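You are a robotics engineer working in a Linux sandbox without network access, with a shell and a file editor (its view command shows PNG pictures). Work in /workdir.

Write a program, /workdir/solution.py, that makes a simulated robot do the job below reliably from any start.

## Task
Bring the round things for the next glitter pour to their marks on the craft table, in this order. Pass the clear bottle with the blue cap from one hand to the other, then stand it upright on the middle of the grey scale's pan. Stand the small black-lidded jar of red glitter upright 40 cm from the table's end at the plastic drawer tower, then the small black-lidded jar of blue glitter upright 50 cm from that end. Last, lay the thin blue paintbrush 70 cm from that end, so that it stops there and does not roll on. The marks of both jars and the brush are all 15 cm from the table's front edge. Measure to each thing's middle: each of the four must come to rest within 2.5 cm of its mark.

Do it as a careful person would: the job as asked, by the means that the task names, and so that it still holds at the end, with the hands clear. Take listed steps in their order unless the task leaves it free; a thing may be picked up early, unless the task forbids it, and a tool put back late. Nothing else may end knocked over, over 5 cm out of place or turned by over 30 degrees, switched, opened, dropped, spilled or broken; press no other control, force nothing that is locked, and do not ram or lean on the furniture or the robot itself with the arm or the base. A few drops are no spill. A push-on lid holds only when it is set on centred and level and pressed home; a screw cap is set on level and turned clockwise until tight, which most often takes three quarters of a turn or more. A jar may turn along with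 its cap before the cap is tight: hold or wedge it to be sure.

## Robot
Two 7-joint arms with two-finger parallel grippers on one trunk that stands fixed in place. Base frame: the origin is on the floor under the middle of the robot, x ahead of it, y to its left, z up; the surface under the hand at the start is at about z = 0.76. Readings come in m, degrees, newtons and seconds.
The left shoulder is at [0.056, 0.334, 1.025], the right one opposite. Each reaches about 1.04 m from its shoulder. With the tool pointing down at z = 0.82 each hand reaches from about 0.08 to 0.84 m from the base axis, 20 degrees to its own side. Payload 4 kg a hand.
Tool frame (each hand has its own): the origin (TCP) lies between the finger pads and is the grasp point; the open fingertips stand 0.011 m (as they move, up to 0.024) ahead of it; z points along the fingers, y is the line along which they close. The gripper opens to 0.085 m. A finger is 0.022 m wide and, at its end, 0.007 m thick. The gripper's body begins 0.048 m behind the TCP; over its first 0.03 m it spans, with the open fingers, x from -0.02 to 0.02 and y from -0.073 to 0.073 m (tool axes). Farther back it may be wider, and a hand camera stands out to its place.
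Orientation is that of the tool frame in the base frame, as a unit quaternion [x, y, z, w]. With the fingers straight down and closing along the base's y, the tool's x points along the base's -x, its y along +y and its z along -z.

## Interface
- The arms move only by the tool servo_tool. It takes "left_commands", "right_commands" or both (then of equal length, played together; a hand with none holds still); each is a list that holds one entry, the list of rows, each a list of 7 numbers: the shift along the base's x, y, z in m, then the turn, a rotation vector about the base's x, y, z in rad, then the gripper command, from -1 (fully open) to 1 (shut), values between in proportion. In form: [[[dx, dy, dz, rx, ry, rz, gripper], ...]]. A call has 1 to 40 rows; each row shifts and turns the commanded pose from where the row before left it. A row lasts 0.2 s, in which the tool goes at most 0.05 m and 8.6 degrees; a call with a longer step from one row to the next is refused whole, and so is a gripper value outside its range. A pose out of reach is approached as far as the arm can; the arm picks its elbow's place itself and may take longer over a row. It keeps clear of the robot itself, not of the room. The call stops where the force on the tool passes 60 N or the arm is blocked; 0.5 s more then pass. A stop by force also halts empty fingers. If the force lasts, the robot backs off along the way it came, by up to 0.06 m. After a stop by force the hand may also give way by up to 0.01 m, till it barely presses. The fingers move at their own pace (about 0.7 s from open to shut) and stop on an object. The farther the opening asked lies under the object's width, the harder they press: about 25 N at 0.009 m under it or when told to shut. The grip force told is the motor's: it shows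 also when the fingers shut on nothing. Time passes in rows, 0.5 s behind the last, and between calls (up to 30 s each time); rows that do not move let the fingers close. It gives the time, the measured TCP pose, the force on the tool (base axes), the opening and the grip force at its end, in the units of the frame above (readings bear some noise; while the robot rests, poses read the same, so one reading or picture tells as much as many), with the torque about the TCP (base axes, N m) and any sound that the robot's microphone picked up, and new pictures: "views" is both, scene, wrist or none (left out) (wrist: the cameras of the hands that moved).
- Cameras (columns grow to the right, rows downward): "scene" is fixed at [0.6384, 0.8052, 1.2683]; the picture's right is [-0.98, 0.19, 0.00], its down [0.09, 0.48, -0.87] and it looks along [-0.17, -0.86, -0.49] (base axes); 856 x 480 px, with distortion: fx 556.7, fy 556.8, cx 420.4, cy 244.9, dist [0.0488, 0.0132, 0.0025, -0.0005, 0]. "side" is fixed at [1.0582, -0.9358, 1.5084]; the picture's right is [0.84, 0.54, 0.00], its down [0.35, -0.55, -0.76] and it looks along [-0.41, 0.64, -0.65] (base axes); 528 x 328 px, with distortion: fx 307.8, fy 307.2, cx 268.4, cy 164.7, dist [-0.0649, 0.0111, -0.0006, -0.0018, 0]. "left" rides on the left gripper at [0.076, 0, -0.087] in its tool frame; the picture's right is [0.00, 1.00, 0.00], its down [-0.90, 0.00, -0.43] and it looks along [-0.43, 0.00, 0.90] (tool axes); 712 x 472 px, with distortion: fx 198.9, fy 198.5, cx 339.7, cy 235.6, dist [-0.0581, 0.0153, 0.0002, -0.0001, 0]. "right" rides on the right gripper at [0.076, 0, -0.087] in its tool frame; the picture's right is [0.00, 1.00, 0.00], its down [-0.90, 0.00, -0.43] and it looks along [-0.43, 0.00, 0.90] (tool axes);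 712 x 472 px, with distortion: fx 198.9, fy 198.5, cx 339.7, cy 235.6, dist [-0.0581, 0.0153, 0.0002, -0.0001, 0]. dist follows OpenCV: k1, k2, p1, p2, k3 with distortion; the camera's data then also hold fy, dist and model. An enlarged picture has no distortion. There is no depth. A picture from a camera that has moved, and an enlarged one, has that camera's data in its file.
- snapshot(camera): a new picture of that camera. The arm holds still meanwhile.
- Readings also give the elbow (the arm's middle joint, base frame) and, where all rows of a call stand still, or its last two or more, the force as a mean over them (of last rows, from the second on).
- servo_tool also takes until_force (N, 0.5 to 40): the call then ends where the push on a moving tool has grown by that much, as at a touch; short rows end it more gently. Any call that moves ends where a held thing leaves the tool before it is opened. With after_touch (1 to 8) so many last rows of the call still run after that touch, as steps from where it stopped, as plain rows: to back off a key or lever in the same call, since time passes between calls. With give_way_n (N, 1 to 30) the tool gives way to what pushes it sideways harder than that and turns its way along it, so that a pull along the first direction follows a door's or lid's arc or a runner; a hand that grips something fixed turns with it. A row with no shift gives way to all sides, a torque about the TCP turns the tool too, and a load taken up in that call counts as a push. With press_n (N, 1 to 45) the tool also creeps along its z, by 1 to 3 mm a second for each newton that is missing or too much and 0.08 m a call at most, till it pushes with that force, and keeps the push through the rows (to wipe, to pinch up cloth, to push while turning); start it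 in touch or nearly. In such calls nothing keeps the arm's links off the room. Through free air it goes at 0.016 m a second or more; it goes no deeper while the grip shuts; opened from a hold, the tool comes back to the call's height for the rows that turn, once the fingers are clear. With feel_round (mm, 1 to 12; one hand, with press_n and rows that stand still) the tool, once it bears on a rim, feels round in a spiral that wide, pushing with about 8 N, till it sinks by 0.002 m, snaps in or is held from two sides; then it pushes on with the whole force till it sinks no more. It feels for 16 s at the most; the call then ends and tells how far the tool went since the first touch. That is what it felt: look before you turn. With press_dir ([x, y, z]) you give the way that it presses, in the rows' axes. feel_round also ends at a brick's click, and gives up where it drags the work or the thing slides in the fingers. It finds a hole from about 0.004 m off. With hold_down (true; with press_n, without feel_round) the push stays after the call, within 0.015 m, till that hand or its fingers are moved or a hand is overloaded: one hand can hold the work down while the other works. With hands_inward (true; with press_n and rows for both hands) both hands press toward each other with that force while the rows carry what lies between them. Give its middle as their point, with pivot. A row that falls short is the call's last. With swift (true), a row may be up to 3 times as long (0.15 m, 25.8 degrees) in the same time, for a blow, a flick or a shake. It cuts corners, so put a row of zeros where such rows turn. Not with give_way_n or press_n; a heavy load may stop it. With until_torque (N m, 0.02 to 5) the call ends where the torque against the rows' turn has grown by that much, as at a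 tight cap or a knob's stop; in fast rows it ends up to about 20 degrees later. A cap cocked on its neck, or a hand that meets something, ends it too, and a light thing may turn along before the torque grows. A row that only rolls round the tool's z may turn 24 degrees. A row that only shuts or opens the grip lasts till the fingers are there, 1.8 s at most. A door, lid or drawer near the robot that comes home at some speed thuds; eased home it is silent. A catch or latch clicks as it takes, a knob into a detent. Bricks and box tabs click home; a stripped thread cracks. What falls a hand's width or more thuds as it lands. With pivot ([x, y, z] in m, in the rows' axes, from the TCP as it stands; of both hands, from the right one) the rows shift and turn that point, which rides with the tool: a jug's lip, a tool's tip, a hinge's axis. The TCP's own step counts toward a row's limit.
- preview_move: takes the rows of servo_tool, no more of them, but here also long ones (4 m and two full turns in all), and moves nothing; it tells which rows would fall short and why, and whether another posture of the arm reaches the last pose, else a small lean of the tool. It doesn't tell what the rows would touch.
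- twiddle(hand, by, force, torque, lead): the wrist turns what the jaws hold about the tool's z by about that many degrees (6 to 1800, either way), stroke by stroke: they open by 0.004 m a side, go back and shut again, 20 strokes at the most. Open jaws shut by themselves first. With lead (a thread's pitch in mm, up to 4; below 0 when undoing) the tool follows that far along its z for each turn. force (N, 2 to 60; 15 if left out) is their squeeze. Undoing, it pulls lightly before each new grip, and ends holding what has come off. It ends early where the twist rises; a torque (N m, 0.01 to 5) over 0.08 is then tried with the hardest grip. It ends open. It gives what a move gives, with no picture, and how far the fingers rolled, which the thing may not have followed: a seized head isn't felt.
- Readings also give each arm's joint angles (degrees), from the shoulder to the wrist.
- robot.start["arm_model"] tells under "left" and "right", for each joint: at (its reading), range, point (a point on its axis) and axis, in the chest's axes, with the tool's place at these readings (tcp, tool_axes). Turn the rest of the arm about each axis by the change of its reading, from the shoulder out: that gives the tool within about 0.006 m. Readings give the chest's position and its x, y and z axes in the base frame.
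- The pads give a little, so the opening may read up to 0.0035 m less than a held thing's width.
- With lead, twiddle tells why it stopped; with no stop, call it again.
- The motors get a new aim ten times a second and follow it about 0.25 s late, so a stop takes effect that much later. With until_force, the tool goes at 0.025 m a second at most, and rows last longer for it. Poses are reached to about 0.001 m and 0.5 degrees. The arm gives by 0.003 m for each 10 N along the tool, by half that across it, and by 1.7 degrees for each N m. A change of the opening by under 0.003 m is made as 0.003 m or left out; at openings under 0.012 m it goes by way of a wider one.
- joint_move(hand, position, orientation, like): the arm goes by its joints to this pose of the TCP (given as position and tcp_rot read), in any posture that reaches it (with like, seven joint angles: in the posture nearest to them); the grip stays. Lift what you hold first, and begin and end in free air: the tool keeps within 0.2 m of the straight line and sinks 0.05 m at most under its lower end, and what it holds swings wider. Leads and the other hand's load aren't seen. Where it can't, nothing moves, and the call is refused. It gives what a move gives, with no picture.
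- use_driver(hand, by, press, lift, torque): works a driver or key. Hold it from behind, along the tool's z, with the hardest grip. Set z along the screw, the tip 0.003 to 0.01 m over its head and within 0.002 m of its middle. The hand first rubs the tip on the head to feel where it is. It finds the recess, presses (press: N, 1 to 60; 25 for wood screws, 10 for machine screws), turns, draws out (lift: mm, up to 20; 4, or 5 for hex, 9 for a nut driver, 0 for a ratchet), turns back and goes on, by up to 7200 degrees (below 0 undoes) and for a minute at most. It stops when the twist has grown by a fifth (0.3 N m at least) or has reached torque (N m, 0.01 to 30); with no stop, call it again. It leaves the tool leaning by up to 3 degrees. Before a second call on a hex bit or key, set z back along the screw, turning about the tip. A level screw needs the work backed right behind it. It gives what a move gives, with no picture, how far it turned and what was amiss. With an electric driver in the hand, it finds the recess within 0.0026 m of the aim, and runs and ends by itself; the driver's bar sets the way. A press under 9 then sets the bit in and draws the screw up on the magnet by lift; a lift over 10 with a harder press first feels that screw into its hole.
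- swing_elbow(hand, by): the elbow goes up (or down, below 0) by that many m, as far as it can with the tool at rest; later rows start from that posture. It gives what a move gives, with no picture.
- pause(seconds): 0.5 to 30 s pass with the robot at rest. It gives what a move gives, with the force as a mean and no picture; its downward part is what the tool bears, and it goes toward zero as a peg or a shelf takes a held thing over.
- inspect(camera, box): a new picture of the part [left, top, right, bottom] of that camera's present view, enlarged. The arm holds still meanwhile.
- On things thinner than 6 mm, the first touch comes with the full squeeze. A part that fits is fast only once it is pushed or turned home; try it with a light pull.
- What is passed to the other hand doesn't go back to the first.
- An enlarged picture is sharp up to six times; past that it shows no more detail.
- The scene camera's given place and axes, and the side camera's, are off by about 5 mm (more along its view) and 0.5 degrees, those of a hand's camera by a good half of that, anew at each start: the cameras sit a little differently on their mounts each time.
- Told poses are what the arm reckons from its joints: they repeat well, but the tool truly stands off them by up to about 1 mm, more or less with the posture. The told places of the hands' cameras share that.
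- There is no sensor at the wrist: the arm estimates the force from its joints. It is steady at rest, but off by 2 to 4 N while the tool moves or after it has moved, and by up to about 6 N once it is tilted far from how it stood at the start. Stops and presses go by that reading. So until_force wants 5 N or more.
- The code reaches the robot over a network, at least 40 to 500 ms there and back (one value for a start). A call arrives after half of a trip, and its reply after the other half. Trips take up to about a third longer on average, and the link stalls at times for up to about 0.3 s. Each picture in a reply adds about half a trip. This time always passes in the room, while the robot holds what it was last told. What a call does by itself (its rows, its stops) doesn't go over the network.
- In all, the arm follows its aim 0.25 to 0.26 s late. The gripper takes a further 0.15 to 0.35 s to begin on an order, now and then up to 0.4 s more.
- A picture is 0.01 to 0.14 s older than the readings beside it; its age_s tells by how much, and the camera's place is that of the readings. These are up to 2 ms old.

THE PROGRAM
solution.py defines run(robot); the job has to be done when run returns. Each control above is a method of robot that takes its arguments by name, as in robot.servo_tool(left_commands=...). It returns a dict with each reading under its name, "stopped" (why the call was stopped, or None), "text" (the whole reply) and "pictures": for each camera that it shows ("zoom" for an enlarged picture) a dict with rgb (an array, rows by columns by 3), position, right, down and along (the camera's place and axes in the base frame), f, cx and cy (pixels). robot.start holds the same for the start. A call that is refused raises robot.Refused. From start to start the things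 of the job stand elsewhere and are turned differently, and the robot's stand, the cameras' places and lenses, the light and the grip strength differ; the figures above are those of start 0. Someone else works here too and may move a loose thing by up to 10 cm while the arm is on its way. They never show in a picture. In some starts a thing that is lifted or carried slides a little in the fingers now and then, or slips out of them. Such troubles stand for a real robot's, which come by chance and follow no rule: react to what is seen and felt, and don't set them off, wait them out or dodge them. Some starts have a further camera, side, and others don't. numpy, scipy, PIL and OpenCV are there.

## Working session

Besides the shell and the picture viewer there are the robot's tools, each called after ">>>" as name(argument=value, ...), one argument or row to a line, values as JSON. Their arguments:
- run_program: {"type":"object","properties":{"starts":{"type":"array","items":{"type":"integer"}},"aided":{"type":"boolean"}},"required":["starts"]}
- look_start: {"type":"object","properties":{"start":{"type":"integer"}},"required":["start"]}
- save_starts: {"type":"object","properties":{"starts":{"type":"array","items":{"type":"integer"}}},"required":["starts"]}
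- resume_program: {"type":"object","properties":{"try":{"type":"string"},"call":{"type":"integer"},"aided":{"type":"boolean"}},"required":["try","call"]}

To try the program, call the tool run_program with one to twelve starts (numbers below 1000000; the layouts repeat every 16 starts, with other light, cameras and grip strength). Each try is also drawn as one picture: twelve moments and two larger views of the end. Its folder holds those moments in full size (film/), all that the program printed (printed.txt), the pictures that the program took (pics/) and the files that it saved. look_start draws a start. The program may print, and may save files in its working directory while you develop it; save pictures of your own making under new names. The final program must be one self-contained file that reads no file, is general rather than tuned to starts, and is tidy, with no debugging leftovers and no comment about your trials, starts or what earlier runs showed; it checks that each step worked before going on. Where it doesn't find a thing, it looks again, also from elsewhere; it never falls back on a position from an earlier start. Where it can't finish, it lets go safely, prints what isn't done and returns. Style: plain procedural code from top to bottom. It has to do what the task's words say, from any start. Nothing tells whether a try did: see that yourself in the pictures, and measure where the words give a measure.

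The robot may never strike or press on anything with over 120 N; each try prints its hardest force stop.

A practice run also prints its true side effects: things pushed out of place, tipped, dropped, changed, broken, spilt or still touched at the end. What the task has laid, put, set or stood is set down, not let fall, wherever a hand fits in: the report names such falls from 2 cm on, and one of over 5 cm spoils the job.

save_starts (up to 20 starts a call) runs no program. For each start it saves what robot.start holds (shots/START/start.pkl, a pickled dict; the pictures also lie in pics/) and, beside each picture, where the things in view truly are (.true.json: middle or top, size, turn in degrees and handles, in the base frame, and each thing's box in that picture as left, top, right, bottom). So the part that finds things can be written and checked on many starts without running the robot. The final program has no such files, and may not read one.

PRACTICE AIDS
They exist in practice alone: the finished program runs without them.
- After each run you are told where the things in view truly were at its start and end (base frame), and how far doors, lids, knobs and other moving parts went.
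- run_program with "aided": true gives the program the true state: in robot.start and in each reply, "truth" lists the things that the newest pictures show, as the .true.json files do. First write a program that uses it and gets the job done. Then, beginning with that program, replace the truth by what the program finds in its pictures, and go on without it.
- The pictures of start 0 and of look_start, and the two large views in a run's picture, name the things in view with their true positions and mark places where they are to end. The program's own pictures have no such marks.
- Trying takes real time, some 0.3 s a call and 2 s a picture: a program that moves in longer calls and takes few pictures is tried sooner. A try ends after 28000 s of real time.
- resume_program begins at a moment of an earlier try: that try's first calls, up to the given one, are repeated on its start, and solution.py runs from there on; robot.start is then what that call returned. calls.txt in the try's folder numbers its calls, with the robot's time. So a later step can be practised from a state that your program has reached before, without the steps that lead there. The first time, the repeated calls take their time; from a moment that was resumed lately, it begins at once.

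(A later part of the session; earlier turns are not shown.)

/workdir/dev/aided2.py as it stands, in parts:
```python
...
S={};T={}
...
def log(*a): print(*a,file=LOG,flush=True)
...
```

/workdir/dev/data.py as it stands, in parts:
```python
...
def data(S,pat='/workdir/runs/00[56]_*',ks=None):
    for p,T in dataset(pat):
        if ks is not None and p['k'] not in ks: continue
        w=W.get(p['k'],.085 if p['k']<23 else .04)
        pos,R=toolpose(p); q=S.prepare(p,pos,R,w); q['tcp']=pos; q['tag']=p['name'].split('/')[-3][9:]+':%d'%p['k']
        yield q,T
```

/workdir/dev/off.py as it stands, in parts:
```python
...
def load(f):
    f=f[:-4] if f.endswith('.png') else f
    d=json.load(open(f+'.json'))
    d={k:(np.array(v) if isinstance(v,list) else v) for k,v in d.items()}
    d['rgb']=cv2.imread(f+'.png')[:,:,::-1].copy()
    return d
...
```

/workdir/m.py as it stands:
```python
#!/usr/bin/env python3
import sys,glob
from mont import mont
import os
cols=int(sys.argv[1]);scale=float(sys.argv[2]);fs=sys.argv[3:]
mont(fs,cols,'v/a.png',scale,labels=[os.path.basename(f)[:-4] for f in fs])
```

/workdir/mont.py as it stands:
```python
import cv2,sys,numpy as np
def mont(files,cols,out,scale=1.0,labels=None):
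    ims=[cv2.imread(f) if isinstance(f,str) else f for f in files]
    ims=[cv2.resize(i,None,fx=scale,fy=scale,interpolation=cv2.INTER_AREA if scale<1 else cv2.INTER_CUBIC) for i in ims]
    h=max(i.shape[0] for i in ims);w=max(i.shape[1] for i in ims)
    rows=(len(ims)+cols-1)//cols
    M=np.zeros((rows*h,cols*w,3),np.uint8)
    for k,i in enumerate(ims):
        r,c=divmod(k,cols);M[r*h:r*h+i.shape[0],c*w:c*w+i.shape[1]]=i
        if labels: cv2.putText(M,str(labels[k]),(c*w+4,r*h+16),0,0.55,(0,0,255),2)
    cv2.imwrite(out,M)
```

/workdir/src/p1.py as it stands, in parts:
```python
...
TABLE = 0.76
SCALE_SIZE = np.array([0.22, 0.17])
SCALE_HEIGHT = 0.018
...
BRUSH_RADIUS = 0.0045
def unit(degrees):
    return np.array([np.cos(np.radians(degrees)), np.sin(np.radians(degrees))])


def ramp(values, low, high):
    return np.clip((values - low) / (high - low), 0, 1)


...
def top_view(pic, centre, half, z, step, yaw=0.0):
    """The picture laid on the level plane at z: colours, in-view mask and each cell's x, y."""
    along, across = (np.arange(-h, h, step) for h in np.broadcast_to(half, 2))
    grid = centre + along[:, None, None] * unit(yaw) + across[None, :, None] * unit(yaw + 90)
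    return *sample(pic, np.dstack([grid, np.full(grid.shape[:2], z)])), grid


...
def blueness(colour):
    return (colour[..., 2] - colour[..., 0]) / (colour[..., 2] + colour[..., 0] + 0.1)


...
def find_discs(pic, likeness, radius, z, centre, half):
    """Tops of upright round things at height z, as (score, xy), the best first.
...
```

View /workdir/v/a.png

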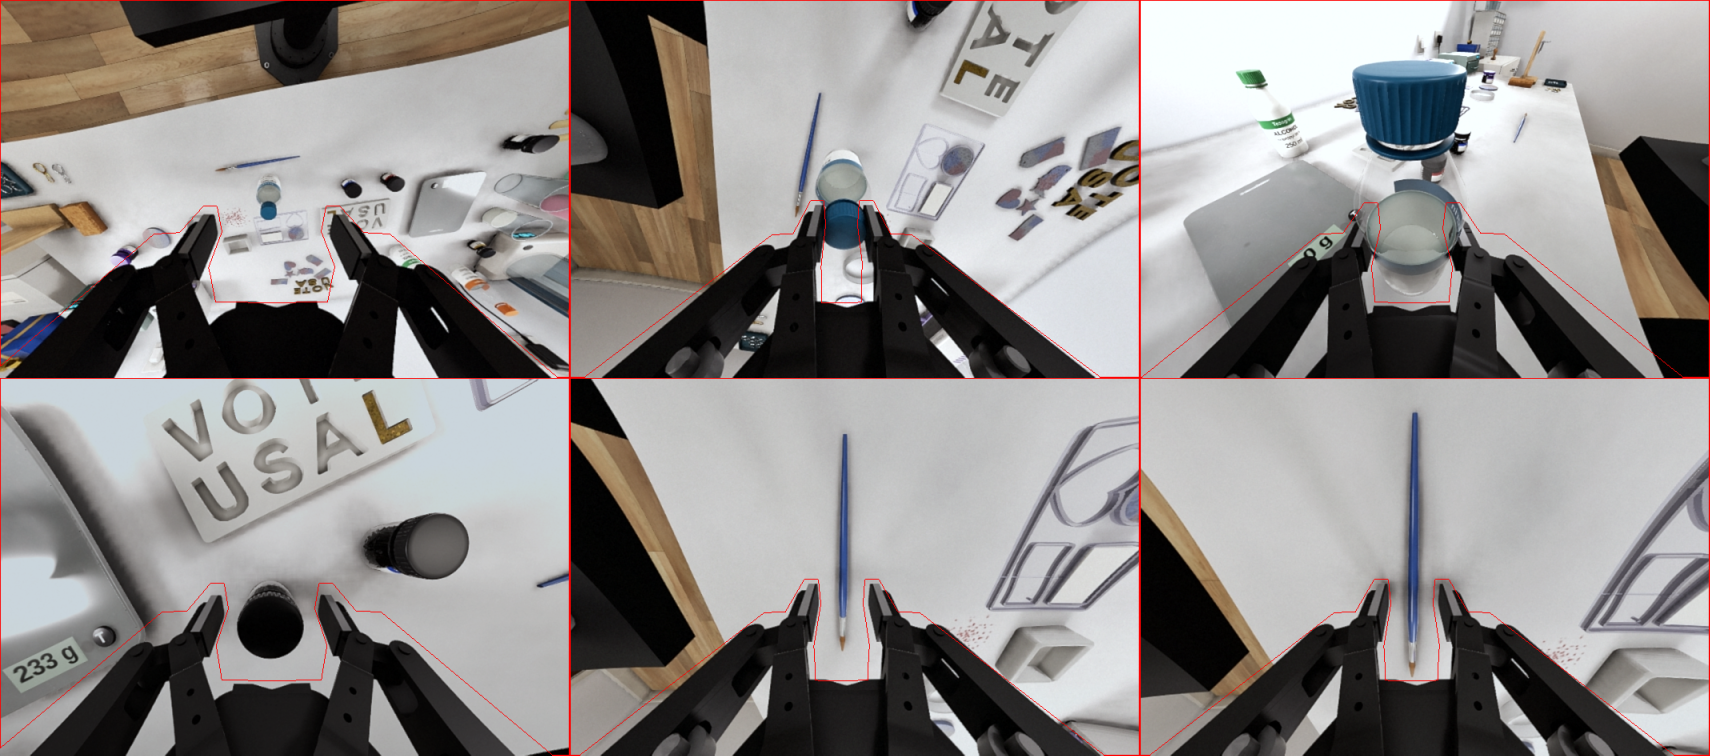

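```bash
cd /workdir && cat > t2.py <<'E'
from dev.data import *
import src.p1 as S, time
N=['red glitter jar','blue glitter jar','silver glitter jar']
for p,T in data(S,ks=[0,2,3,12,13,14,15,16,17,18,21,22]):
    f=S.find_discs(p,S.blackness,.02,.811,np.array([T['table front strip']['top'][0]+.08,.1]),(.2,.45) )
    o=[]
    for s,q in f:
        d=[(np.linalg.norm(q-T[n]['centre'][:2]),n) for n in N if n in T]; e,n=min(d)
        o.append('%s %.2f %s'%(n[0],s,np.round((q-T[n]['centre'][:2])*1000).astype(int)) if e<.02 else 'FALSE %.2f %s'%(s,q.round(2)))
    print(p['tag'],' | '.join(o))
E
python3 t2.py
```

```text
3:0 b 0.86 [-1  1] | r 0.60 [0 0] | FALSE 0.20 [0.62 0.42]
3:2 r 0.91 [-2  4] | b 0.91 [-2  7] | s 0.75 [-2  1]
3:3 r 0.92 [-1  2] | b 0.91 [-1  4]
3:12 b 0.91 [1 2]
3:13 r 0.91 [-4 -3] | b 0.91 [-4  0] | s 0.86 [-1 -9]
3:14 b 0.91 [ 0 -1] | r 0.91 [ 1 -5] | s 0.29 [ 1 -9]
3:15 r 0.91 [ 1 -4] | b 0.90 [0 0]
3:16 r 0.92 [ 1 -4] | b 0.69 [0 0]
3:17 r 0.91 [ 0 -3] | s 0.30 [-1 -6]
3:18 b 0.90 [-4 -2]
3:21 b 0.89 [ 2 -4]
3:22 b 0.91 [-1 -3] | r 0.47 [-1 -5]
10:0 r 0.89 [ -6 -13] | b 0.86 [ -6 -10] | s 0.59 [ -5 -19]
10:2 b 0.90 [-2  2] | r 0.89 [-2 -2] | s 0.85 [-1 -9]
10:3 r 0.92 [3 3] | s 0.88 [ 4 -5]
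10:12 b 0.90 [4 9]
10:13 r 0.91 [-1  3] | b 0.91 [0 6] | s 0.90 [ 1 -8]
10:14 b 0.90 [3 6] | r 0.89 [4 0]
10:15 b 0.89 [4 7] | r 0.88 [4 0]
10:16 r 0.86 [5 0] | b 0.83 [4 9]
10:17 s 0.90 [ 0 -3] | r 0.88 [4 0] | FALSE 0.33 [0.61 0.01]
10:18 b 0.90 [-1  2]
10:21 b 0.87 [ 5 -1]
10:22 s 0.90 [ 1 -6] | b 0.89 [4 0]
11:0 b 0.85 [-1 -6] | r 0.84 [ 0 -7] | s 0.47 [ 1 -7]
11:2 b 0.91 [-2 -2] | r 0.90 [-2 -3] | s 0.89 [-2 -4]
11:3 r 0.92 [ 0 -2] | s 0.90 [ 1 -4]
11:12 b 0.91 [0 0]
11:13 r 0.92 [1 1] | b 0.92 [2 1] | s 0.47 [2 3]
11:14 b 0.92 [2 0] | r 0.92 [3 0]
11:15 r 0.93 [2 1] | b 0.93 [1 0]
11:16 r 0.93 [1 2] | b 0.84 [ 1 -1]
11:17 s 0.92 [2 1] | r 0.92 [2 1] | FALSE 0.28 [ 0.61 -0.05]
11:18 b 0.93 [2 1]
11:21 b 0.93 [2 1]
11:22 b 0.93 [3 1] | s 0.91 [2 1]
13:0 b 0.91 [ 1 -1] | r 0.89 [ 1 -1] | s 0.53 [1 1]
13:2 b 0.90 [-2 -2] | r 0.90 [-3 -2] | s 0.74 [-4 -3]
13:3 r 0.92 [-2 -2] | s 0.91 [-1 -2]
13:12 b 0.80 [ 1 -2]
13:13 r 0.93 [ 1 -1] | b 0.92 [ 1 -2] | s 0.84 [1 4]
13:14 r 0.92 [ 2 -1] | b 0.92 [ 1 -2]
13:15 r 0.94 [ 1 -1] | b 0.66 [ 1 -2]
13:16 r 0.94 [ 0 -1]
13:17 r 0.93 [ 2 -2] | s 0.92 [ 1 -1] | FALSE 0.27 [ 0.57 -0.  ]
13:18 b 0.92 [ 1 -1]
13:21 b 0.94 [0 0]
13:22 b 0.92 [1 0] | s 0.91 [1 2]
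15:0 b 0.90 [ 0 -1] | r 0.69 [ 0 -3] | FALSE 0.23 [0.56 0.41]
15:2 b 0.91 [-4 -1] | r 0.90 [-5 -2] | s 0.69 [-4 -4]
15:3 r 0.93 [-2 -1] | s 0.90 [-1 -4]
15:12 b 0.87 [1 0]
15:13 b 0.92 [ 0 -2] | r 0.92 [ 0 -2] | s 0.87 [0 0]
15:14 r 0.93 [ 1 -1] | b 0.92 [1 0] | FALSE 0.21 [0.75 0.25] | FALSE 0.21 [0.66 0.34]
15:15 r 0.93 [ 0 -1] | b 0.82 [ 0 -2] | FALSE 0.26 [0.66 0.33] | FALSE 0.23 [0.74 0.24]
15:16 r 0.94 [ 0 -1] | b 0.42 [-1 -4] | FALSE 0.22 [0.74 0.23]
15:17 r 0.92 [ 1 -1] | s 0.92 [ 1 -2] | FALSE 0.30 [0.61 0.05]
15:18 b 0.93 [1 0] | FALSE 0.22 [0.56 0.4 ]
15:21 b 0.94 [ 0 -1]
15:22 b 0.93 [2 0] | s 0.89 [1 1]
7:0 b 0.90 [-5 -2] | r 0.87 [-5 -3] | s 0.61 [-4 -1]
7:2 b 0.91 [ 7 -2] | r 0.91 [ 5 -1] | s 0.76 [ 3 -2]
7:3 r 0.92 [5 1] | s 0.91 [5 2]
7:12 b 0.87 [0 5]
7:13 r 0.92 [-3  4] | b 0.92 [-2  6] | s 0.77 [-3  7]
7:14 r 0.92 [-2  3] | b 0.92 [-1  4]
7:15 r 0.93 [-2  3] | b 0.82 [-1  4]
7:16 r 0.94 [-3  3] | b 0.37 [-2  2]
7:17 s 0.93 [-3  5] | r 0.92 [-2  4] | FALSE 0.35 [0.56 0.01]
7:18 b 0.92 [-2  5]
7:21 b 0.93 [-2  3]
7:22 b 0.93 [-1  3] | s 0.92 [-2  7]
8:0 b 0.91 [-7 -9] | r 0.88 [ -7 -12] | s 0.61 [ -6 -17]
8:2 r 0.90 [-1 -1] | b 0.90 [-1 -1] | s 0.77 [0 2]
8:3 r 0.93 [-2 -3] | s 0.91 [-1  1]
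8:12 b 0.88 [-4 -2]
8:13 r 0.93 [-2  0] | b 0.92 [-2 -2] | s 0.92 [-1  7]
8:14 r 0.93 [-2  1] | b 0.93 [-2 -2]
8:15 r 0.93 [-3  1] | b 0.80 [-3 -3]
8:16 r 0.94 [-5  1] | b 0.40 [-5 -7]
8:17 r 0.93 [-1  0] | s 0.92 [0 2] | FALSE 0.30 [ 0.66 -0.  ]
8:18 b 0.93 [-1  0]
8:21 b 0.93 [-5  2]
8:22 b 0.93 [-1  1] | s 0.92 [0 5]
9:0 r 0.87 [-2 -4] | b 0.64 [-2 -2] | s 0.50 [-1 -6]
9:2 b 0.90 [-2  6] | r 0.90 [-2  4] | s 0.89 [-1 -1]
9:3 r 0.92 [-1  5] | s 0.90 [0 1]
9:12 b 0.73 [0 4] | FALSE 0.24 [0.72 0.54] | FALSE 0.21 [0.78 0.49]
9:13 b 0.91 [-4  3] | r 0.91 [-5  0] | s 0.59 [-2 -7]
9:14 r 0.91 [-1 -2] | b 0.90 [-2  2]
9:15 r 0.91 [-1 -1] | b 0.62 [-1  5]
9:16 r 0.90 [ 0 -1]
9:17 s 0.91 [-3 -3] | r 0.91 [-1 -1] | FALSE 0.36 [ 0.66 -0.04]
9:18 b 0.92 [-5  0]
9:21 b 0.90 [-1 -1]
9:22 b 0.91 [-1 -1] | s 0.90 [-3 -5]
```

```bash
cd /workdir && cat >> src/p1.py <<'E'


def find_edge(pic, outward):
    """The table's edge whose outer side faces about `outward` degrees, seen against the
    wooden floor, as (a point on it, its outward heading), or None."""
    step = 0.002
    colour, seen, grid = top_view(pic, pic["position"][:2], 0.36, TABLE, step, outward)
    brown = -blueness(colour)
    floor = cv2.morphologyEx((seen & (brown > 0.08)).astype(np.uint8), cv2.MORPH_OPEN, np.ones((13, 13)))
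    white = seen & (np.abs(brown) < 0.08) & (colour.min(-1) > 0.55)
    border = (np.diff(floor.astype(int), axis=0, prepend=1) > 0) & np.roll(white, 3, 0) & np.roll(white, 7, 0)
    points = grid[border] - unit(outward) * step / 2
    best = points[:0]
    for heading in outward + np.arange(-15, 15.1, 0.5):
        depth = points @ unit(heading)
        close = np.abs(depth[:, None] - depth) < 0.003
        if len(points) and close.sum(1).max() > len(best):
            best = points[close[close.sum(1).argmax()]]
    if len(best) * step < 0.12:
        return None
    normal = np.linalg.svd(best - best.mean(0), full_matrices=False)[2][1]
    normal *= np.sign(normal @ unit(outward))
    return best.mean(0), np.degrees(np.arctan2(normal[1], normal[0]))


def find_scale(pic, centre, half):
    """The middle of the scale's pan and the scale's heading (from display to pan), or None."""
    step, z = 0.002, TABLE + SCALE_HEIGHT
    long, wide = np.rint(SCALE_SIZE / 2 / step).astype(int)
    outline = np.zeros((2, 2 * long + 1, 2 * wide + 1), np.float32)
    outline[0, [0, -1], 10:-10] = outline[1, 10:-10, [0, -1]] = 1
    best = (0.0, None, None)
    for yaw in range(-42, 43, 3):
        colour, seen, grid = top_view(pic, centre, half + SCALE_SIZE / 2, z, step, yaw)
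        light = np.log(np.clip(colour.mean(-1), 0.3, 1.1))
        slopes = [np.minimum(np.abs(slope), 0.04) / 0.04 * seen for slope in np.gradient(light)]
        edges = sum(cv2.filter2D(s.astype(np.float32), -1, k / outline.sum(), borderType=cv2.BORDER_CONSTANT)
                    for s, k in zip(slopes, outline))
        grey = seen & (np.ptp(colour, axis=-1) < 0.1) & (colour.mean(-1) > 0.35) & (colour.mean(-1) < 0.87)
        score = edges * ramp(cv2.blur(grey.astype(np.float32), (2 * wide, 2 * long)), 0.3, 0.6)
        if score.max() > best[0]:
            best = (score.max(), grid.reshape(-1, 2)[score.argmax()], yaw)
    score, middle, yaw = best
    return score, middle, yaw


def find_brush(pic, centre, half, z=TABLE + BRUSH_RADIUS):
    """The brush's middle and the heading from its bristles to its handle's end, or None."""
    step = 0.001
    colour, seen, grid = top_view(pic, centre, np.add(half, 0.12), z, step)
    red, green, blue = np.moveaxis(colour, -1, 0)
    paint = seen & (blueness(colour) > 0.09) & (green - red < 0.5 * (blue - red))
    labels, _ = ndimage.label(cv2.dilate(paint.astype(np.uint8), np.ones((5, 5))))
    found = []
    for index, box in enumerate(ndimage.find_objects(labels), 1):
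        points = grid[box][(labels[box] == index) & paint[box]]
        if len(points) < 200:
            continue
        middle = points.mean(0)
        axes = np.linalg.svd(points - middle, full_matrices=False)[2]
        along, across = axes @ (points - middle).T
        if np.ptp(along)>0.08: found.append((middle,axes[0],along,across))
    return found
E
cat > t2.py <<'E'
from dev.data import *
import src.p1 as S, time
for p,T in data(S,ks=[0,1,2,3,12]):
    fs=T['table front strip']['top']; fr=fs[0]-.13; en=fs[1]+.9
    t=time.time(); a=S.find_edge(p,180); b=S.find_edge(p,90); o=''
    if a: o+=' front %5.1f %6.1f at y %.2f'%((a[0][0]-fr)*1000,a[1],a[0][1])
    if b: o+=' END %5.1f %6.1f'%((b[0][1]-en)*1000,b[1])
    t1=time.time()
    s,m,y=S.find_scale(p,np.array([.7,.2]),.25)
    print(p['tag'],o.ljust(52),'scale %.2f'%s,None if m is None else np.round((m-[fr+.385,en-.43])*1000),y,'%.2f %.2f'%(t1-t,time.time()-t1))
E
python3 t2.py
```

```text
3:0  front   1.1  180.0 at y -0.21                       scale 0.87 [3. 5.] 0 0.17 1.74
3:1  front   0.8  179.9 at y 0.54                        scale 0.89 [-7.  1.] 0 0.09 1.75
3:2  front   2.4 -179.7 at y 0.20                        scale 0.69 [-1.  1.] 0 0.07 1.70
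3:3                                                      scale 0.90 [-5. -5.] 0 0.05 1.68
3:12                                                      scale 0.87 [-3. -3.] 0 0.04 1.66
10:0  front  -1.1  179.8 at y -0.22                       scale 0.85 [-11. -17.] 0 0.09 1.70
10:1  front   4.1 -180.0 at y 0.51 END  -3.7   90.5       scale 0.94 [-7.  3.] 0 0.07 1.76
10:2  front   4.1 -180.0 at y 0.20                        scale 0.84 [-5. -5.] 0 0.08 1.84
10:3  front   6.8 -179.8 at y 0.39                        scale 1.00 [-3. -5.] 0 0.07 1.87
10:12                                                      scale 0.91 [-3. -1.] 0 0.07 1.75
11:0  front  -0.0  179.7 at y -0.21                       scale 0.99 [ 3. -5.] 0 0.09 1.77
11:1  front  -0.0  180.0 at y 0.49 END  -1.1   90.5       scale 0.95 [-1. -3.] 0 0.07 1.76
11:2  front  -1.0 -180.0 at y 0.21                        scale 0.94 [ 1. -3.] 0 0.07 1.93
11:3  front   0.5  180.0 at y 0.35                        scale 0.89 [ 1. -5.] 0 0.08 1.77
11:12                                                      scale 0.85 [-1.  3.] 0 0.06 1.87
13:0  front  -1.4  179.8 at y -0.22                       scale 0.89 [3. 1.] 0 0.07 1.73
13:1  front  -1.9  180.0 at y 0.52 END  -1.8   90.9       scale 0.81 [-1. -7.] 0 0.08 1.98
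13:2  front  -2.3  180.0 at y 0.22                        scale 0.86 [-1. -3.] 0 0.09 1.77
13:3  front  -1.3  179.7 at y 0.40                        scale 0.93 [-1. -3.] 0 0.07 1.79
13:12                                                      scale 0.85 [ 1. -1.] 0 0.06 1.73
15:0  front   1.9 -179.8 at y -0.25                       scale 0.90 [1. 1.] 0 0.08 1.70
15:1  front  -1.9  180.0 at y 0.54                        scale 0.92 [-1. -5.] 0 0.07 1.69
15:2  front  -2.1  180.0 at y 0.24                        scale 0.71 [-3. -5.] 0 0.06 1.63
15:3  front  -1.9  180.0 at y 0.45                        scale 0.99 [-5. -3.] 0 0.06 1.71
15:12                                                      scale 0.85 [-1.  1.] 0 0.06 1.78
7:0  front  -6.0  179.8 at y -0.22                       scale 0.94 [-9. -3.] 0 0.08 1.85
7:1  front   5.6  180.0 at y 0.52 END   2.1   91.0       scale 0.91 [ 9. -1.] 0 0.08 1.98
7:2  front   4.7 -179.8 at y 0.20                        scale 0.86 [ 7. -1.] 0 0.06 1.77
7:3  front   6.2 -179.7 at y 0.39                        scale 0.94 [7. 1.] 0 0.07 1.82
7:12                                                      scale 0.89 [-5.  3.] 0 0.07 1.91
8:0  front  -4.8  179.7 at y -0.24                       scale 0.97 [-11. -15.] 0 0.08 1.93
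8:1  front  -2.8  179.6 at y 0.51 END   0.9   90.2       scale 0.88 [ 1. -7.] 0 0.08 1.87
8:2  front  -2.1  179.7 at y 0.23                        scale 0.86 [ 3. -1.] 0 0.07 1.93
8:3  front  -4.1  179.7 at y 0.40                        scale 0.96 [-1. -3.] 0 0.07 1.94
8:12                                                      scale 0.81 [-5. -1.] 0 0.05 1.75
9:0  front   3.0 -179.8 at y -0.19                       scale 0.99 [-1. -5.] 0 0.08 1.87
9:1  front  -0.5  180.0 at y 0.49 END   2.3   90.3       scale 0.79 [-17.   5.] 0 0.07 1.71
9:2  front   0.9  180.0 at y 0.20                        scale 0.94 [-7.  1.] 0 0.07 1.84
9:3  front   1.0  180.0 at y 0.35                        scale 0.97 [-5.  1.] 0 0.07 1.68
9:12                                                      scale 0.88 [-3. -5.] 0 0.06 1.89
```

```bash
cd /workdir && cat > t2.py <<'E'
from dev.data import *
import src.p1 as S, time
for p,T in data(S):
    k=p['k']
    if k in (1,3,12,14) : 
        print(p['tag'],'noscale %.2f'%S.find_scale(p,np.array([.6,-.15]),.2)[0],end=' ; ') if k in (12,14) and 0 else 0
    if not(k in(0,2,4,13) or k>=23): continue
    b=T['art brush']; c=np.array(b['centre']); d=S.unit(b['yaw']+180)
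    f=S.find_brush(p,np.array([.55,-.15]),(.25,.35),c[2])
    o=[]
    for m,ax,al,ac in f:
        sg=np.sign(ax@d); al=al*sg; ax=ax*sg; off=(m-c[:2])@d
        lo,hi=al.min(),al.max(); mid=(lo+hi)/2
        o.append('[%4.0f %4.0f] side %4.0f ang %.1f sd %.1f skew %.1f'%((lo+off)*1000,(hi+off)*1000,(m-c[:2])@S.unit(b['yaw']+270)*1000,np.degrees(np.arcsin(d[0]*ax[1]-d[1]*ax[0])),ac.std()*1000,mid*1000))
    print(p['tag'],'z%.3f'%p['tcp'][2],' | '.join(o))
E
python3 t2.py | awk 'NR<=200' | cut -c1-130
```

```text
3:0 z1.080 [ -49   89] side   -1 ang 0.2 sd 2.3 skew 9.4
3:2 z1.049 [ -45  119] side   -1 ang 0.2 sd 2.3 skew 10.8
3:4 z1.000 [ -51  108] side   -2 ang 0.4 sd 2.4 skew 12.2
3:13 z0.914 [ -57  112] side    2 ang -0.4 sd 2.1 skew 9.0
3:23 z0.929 [ -53  111] side   -3 ang -0.1 sd 2.2 skew 11.7
3:24 z0.819 [ -54  112] side   -2 ang -0.2 sd 2.2 skew 10.6
3:25 z0.786 [ -55  112] side   -2 ang -0.1 sd 2.1 skew 10.0
3:26 z0.811 [ -54  113] side   -2 ang 0.4 sd 2.1 skew 11.3
3:27 z0.965 [ -52  111] side   -3 ang -0.4 sd 2.2 skew 12.9
10:0 z1.080 [ -60  104] side    2 ang 0.0 sd 2.6 skew 10.0
10:2 z1.049 [ -52  115] side   -3 ang 0.1 sd 2.5 skew 11.0
10:4 z0.999 [ -42  114] side    2 ang -0.8 sd 2.5 skew 8.2
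10:13 z0.914 [ -50  121] side   -5 ang -0.5 sd 2.4 skew 9.7
10:23 z0.929 [ -53  111] side    3 ang -0.3 sd 2.5 skew 9.8
10:24 z0.820 [-126  -10] side  274 ang -1.0 sd 8.1 skew -3.6 | [ -52  111] side    2 ang -0.4 sd 2.3 skew 10.1
10:25 z0.785 [ -51  110] side    2 ang -0.3 sd 2.2 skew 10.0
10:26 z0.812 [ -86   13] side  235 ang -33.2 sd 8.6 skew 6.3 | [ -52  110] side    1 ang -0.1 sd 2.2 skew 11.0
10:27 z0.966 [ -52  111] side    3 ang -0.3 sd 2.5 skew 10.5
11:0 z1.080 [ -59   92] side   -1 ang -0.1 sd 2.4 skew 12.2
11:2 z1.049 [ -60  110] side    1 ang 0.0 sd 2.3 skew 12.1
11:4 z1.000 [ -58  105] side    3 ang -0.8 sd 2.5 skew 13.1
11:13 z0.913 [ -62  113] side   -1 ang -0.6 sd 2.4 skew 11.3
11:23 z0.930 [ -57  108] side    3 ang -0.4 sd 2.4 skew 11.9
11:24 z0.820 [ -60  109] side    3 ang -0.4 sd 2.4 skew 10.9
11:25 z0.785 [ -61  109] side    3 ang -0.5 sd 2.3 skew 10.0
11:26 z0.812 [ -62  110] side    3 ang -0.3 sd 2.4 skew 12.8
11:27 z0.964 [ -57  108] side    3 ang -0.3 sd 2.4 skew 11.9
13:0 z1.080 [ -57  105] side   -0 ang 0.0 sd 2.5 skew 11.3
13:2 z1.049 [ -63  109] side    2 ang -0.2 sd 2.4 skew 11.8
13:4 z0.999 [ -55  112] side    1 ang -1.0 sd 2.6 skew 11.0
13:13 z0.914 [ -64  111] side   -1 ang -0.4 sd 2.4 skew 12.0
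13:23 z0.930 [ -57  112] side    0 ang -0.3 sd 2.5 skew 10.9
13:24 z0.820 [ -60  114] side    0 ang -0.3 sd 2.4 skew 11.2
13:25 z0.785 [ -63  114] side   -0 ang -0.3 sd 2.3 skew 10.0
13:26 z0.812 [ -62  114] side    0 ang -0.2 sd 2.4 skew 11.5
13:27 z0.965 [ -57  111] side    0 ang -0.4 sd 2.5 skew 10.6
15:0 z1.079 [ -55  107] side   -2 ang 0.6 sd 2.5 skew 13.4
15:2 z1.049 [ -57  110] side    3 ang 0.0 sd 2.4 skew 12.4
15:4 z0.999 [ -54   28] side    1 ang 2.7 sd 2.8 skew 6.9
15:13 z0.914 [ -65  109] side    1 ang -0.4 sd 2.2 skew 8.8
15:23 z0.930 [ -57  110] side   -1 ang 0.1 sd 2.4 skew 10.8
15:24 z0.819 [ -59  110] side   -1 ang 0.1 sd 2.3 skew 11.0
15:25 z0.785 [ -60  110] side   -1 ang 0.1 sd 2.2 skew 9.2
15:26 z0.812 [ -60  111] side   -0 ang 0.3 sd 2.3 skew 12.3
15:27 z0.965 [ -57  109] side   -2 ang 0.1 sd 2.4 skew 11.0
7:0 z1.080 [ -55  100] side    5 ang 0.1 sd 2.4 skew 11.1
7:2 z1.048 [ -64  107] side   -7 ang 0.4 sd 2.2 skew 12.1
7:4 z1.000 [ -52  114] side    2 ang -0.5 sd 2.4 skew 12.0
7:13 z0.913 [ -50  118] side   -1 ang 0.1 sd 2.0 skew 9.0
7:23 z0.930 [ -53  115] side   -1 ang -0.4 sd 2.3 skew 11.4
7:24 z0.819 [ -56  115] side   -1 ang -0.4 sd 2.3 skew 10.7
7:25 z0.786 [ -59  114] side   -1 ang -0.4 sd 2.2 skew 9.4
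7:26 z0.811 [ -58  115] side   -2 ang -0.8 sd 2.2 skew 10.8
7:27 z0.963 [ -53  113] side   -0 ang -1.5 sd 2.2 skew 12.8
8:0 z1.080 [ -60  104] side    5 ang -0.0 sd 2.5 skew 12.1
8:2 z1.049 [ -61  106] side    2 ang -0.2 sd 2.3 skew 11.9
8:4 z0.999 [ -50  115] side    7 ang 0.1 sd 2.4 skew 11.2
8:13 z0.914 [ -63  109] side    4 ang -0.6 sd 2.3 skew 10.1
8:23 z0.929 [ -52  113] side    3 ang -0.3 sd 2.4 skew 9.8
8:24 z0.819 [ -55   86] side    3 ang -0.2 sd 2.4 skew 6.2
8:25 z0.929 [ -52  114] side    3 ang -0.8 sd 2.4 skew 11.9
8:26 z0.819 [ -53  112] side    3 ang -0.7 sd 2.3 skew 11.0
8:27 z0.786 [ -53  112] side    3 ang -0.8 sd 2.2 skew 9.7
8:28 z0.812 [ -55  112] side    3 ang -0.6 sd 2.3 skew 12.6
8:29 z0.967 [ -52  114] side    4 ang -0.5 sd 2.4 skew 9.7
9:0 z1.079 [ -52  106] side   -1 ang 0.2 sd 2.5 skew 12.1
9:2 z1.049 [ 348  442] side  241 ang 83.4 sd 12.1 skew -9.0 | [ -50  125] side   -8 ang -13.1 sd 12.1 skew 7.4
9:4 z1.000 [ 104  298] side  406 ang -1.7 sd 5.4 skew -9.9 | [ -54   85] side   -0 ang 0.0 sd 2.3 skew 4.2
9:13 z0.914 [ -55  115] side    2 ang -0.3 sd 2.3 skew 10.3
9:23 z0.929 [ -46   85] side  400 ang -0.5 sd 8.8 skew 6.2 | [ -55  107] side    1 ang -0.0 sd 2.4 skew 10.0
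9:24 z0.819 [ -46  116] side    8 ang -0.6 sd 2.2 skew 9.8
9:25 z0.929 [ -34   58] side  440 ang -15.1 sd 8.7 skew 12.2 | [ -54  108] side    1 ang 0.2 sd 2.4 skew 11.4
9:26 z0.819 [ -54  108] side    1 ang 0.1 sd 2.2 skew 9.5
9:27 z0.785 [ -54  107] side    1 ang 0.1 sd 2.1 skew 8.9
9:28 z0.811 [ -54  107] side    1 ang -0.0 sd 2.3 skew 10.8
9:29 z0.965 [ -92  199] side  369 ang -1.4 sd 6.8 skew -0.8 | [ -56  107] side    0 ang -0.2 sd 2.5 skew 11.9
```

```bash
cd /workdir && python3 - <<'E'
import pickle,numpy as np
for s in range(16):
    d=pickle.load(open(f'shots/{s}/start.pkl','rb'))
    print(s,np.round(d['left_position'],2),np.round(d['left_joint angles']).astype(int),np.round(d['right_position'],2),np.round(d['right_joint angles']).astype(int))
print([ (k,type(v).__name__) for k,v in d['pictures']['left'].items()]); print(d['arm_model']['left']['range'])
E
ls runs/00[23]*/pics | grep -i zoom | head -20
```

```text
0 [0.46 0.3  1.03] [-43  32 -77  93  31  81 143] [ 0.51 -0.19  1.02] [-14  31 -52  81  25  79 142]
1 [0.54 0.26 1.  ] [-27  42 -68  79  38  84 141] [ 0.44 -0.12  1.08] [  8  20 -31  77  10  85 142]
2 [0.46 0.29 1.09] [-40  28 -74  82  26  89 148] [ 0.5  -0.21  1.02] [-18  32 -56  82  26  80 141]
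3 [0.45 0.3  1.05] [-46  39 -91  90  39  91 135] [ 0.44 -0.13  1.1 ] [  5  19 -32  77  10  87 143]
4 [0.5  0.22 1.01] [ -9  26 -36  85  15  74 152] [ 0.41 -0.2   1.08] [-30  22 -72  88  21  85 138]
5 [0.47 0.27 1.07] [-12  17 -29  83   8  82 163] [ 0.43 -0.15  1.1 ] [ -4  18 -42  79  12  87 143]
6 [0.48 0.25 1.01] [ -8  21 -27  90  10  72 159] [ 0.43 -0.17  1.09] [-10  18 -46  83  13  85 144]
7 [0.49 0.23 1.01] [ -9  23 -32  88  13  73 156] [ 0.44 -0.13  1.1 ] [  5  19 -32  77  10  87 144]
8 [0.49 0.23 1.07] [-15  23 -42  80  16  83 153] [ 0.44 -0.12  1.09] [  7  20 -32  78  10  85 142]
9 [0.5  0.22 1.03] [-11  25 -38  83  16  77 152] [ 0.44 -0.15  1.06] [ -3  20 -41  85  13  80 141]
10 [0.42 0.19 1.09] [  2  12 -25  87   5  82 153] [ 0.45 -0.1   1.1 ] [ 14  21 -24  72   8  89 142]
11 [0.41 0.2  1.08] [-34  28 -83  89  28  88 130] [ 0.51 -0.19  1.05] [-11  29 -47  77  21  82 145]
12 [0.51 0.19 1.02] [-10  30 -44  81  20  77 145] [ 0.31 -0.57  1.1 ] [ -41    5    3   91    0   84 -136]
13 [0.5  0.2  1.02] [-15  30 -51  82  24  78 144] [ 0.49 -0.23  1.01] [-25  33 -62  86  29  79 140]
14 [0.46 0.34 1.04] [  47   24   72   93  -23   80 -153] [ 0.45 -0.6   1.06] [ -33   22    4   75   -2   82 -143]
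15 [0.47 0.27 1.07] [138 -45  81  87  45  98 128] [ 0.46 -0.06  1.11] [ 26  24 -14  66   6  91 142]
[('position', 'ndarray'), ('right', 'ndarray'), ('down', 'ndarray'), ('along', 'ndarray'), ('f', 'float'), ('cx', 'float'), ('cy', 'float'), ('fy', 'float'), ('dist', 'ndarray'), ('model', 'str'), ('age_s', 'float'), ('rgb', 'ndarray')]
[[-175.0, 175.0], [-126.0, 126.0], [-175.0, 175.0], [2.0, 145.0], [-175.0, 175.0], [-117.0, 117.0], [-175.0, 175.0]]
001_zoom.json
001_zoom.png
002_zoom.json
002_zoom.png
004_zoom.json
004_zoom.png
005_zoom.json
005_zoom.png
008_zoom.json
008_zoom.png
009_zoom.json
009_zoom.png
010_zoom.json
010_zoom.png
```

```bash
cd /workdir && python3 m.py 4 0.55 runs/00[23]*/pics/*zoom.png; cat runs/002*/pics/001_zoom.json
```

```text
{"position": [0.6384, 0.8052, 1.2683], "right": [-0.9815, 0.1916, 0.0], "down": [0.0932, 0.4774, -0.8737], "along": [-0.1674, -0.8575, -0.4864], "f": 2447.2, "cx": 766.6, "cy": 395.1, "age_s": 0.138}
```

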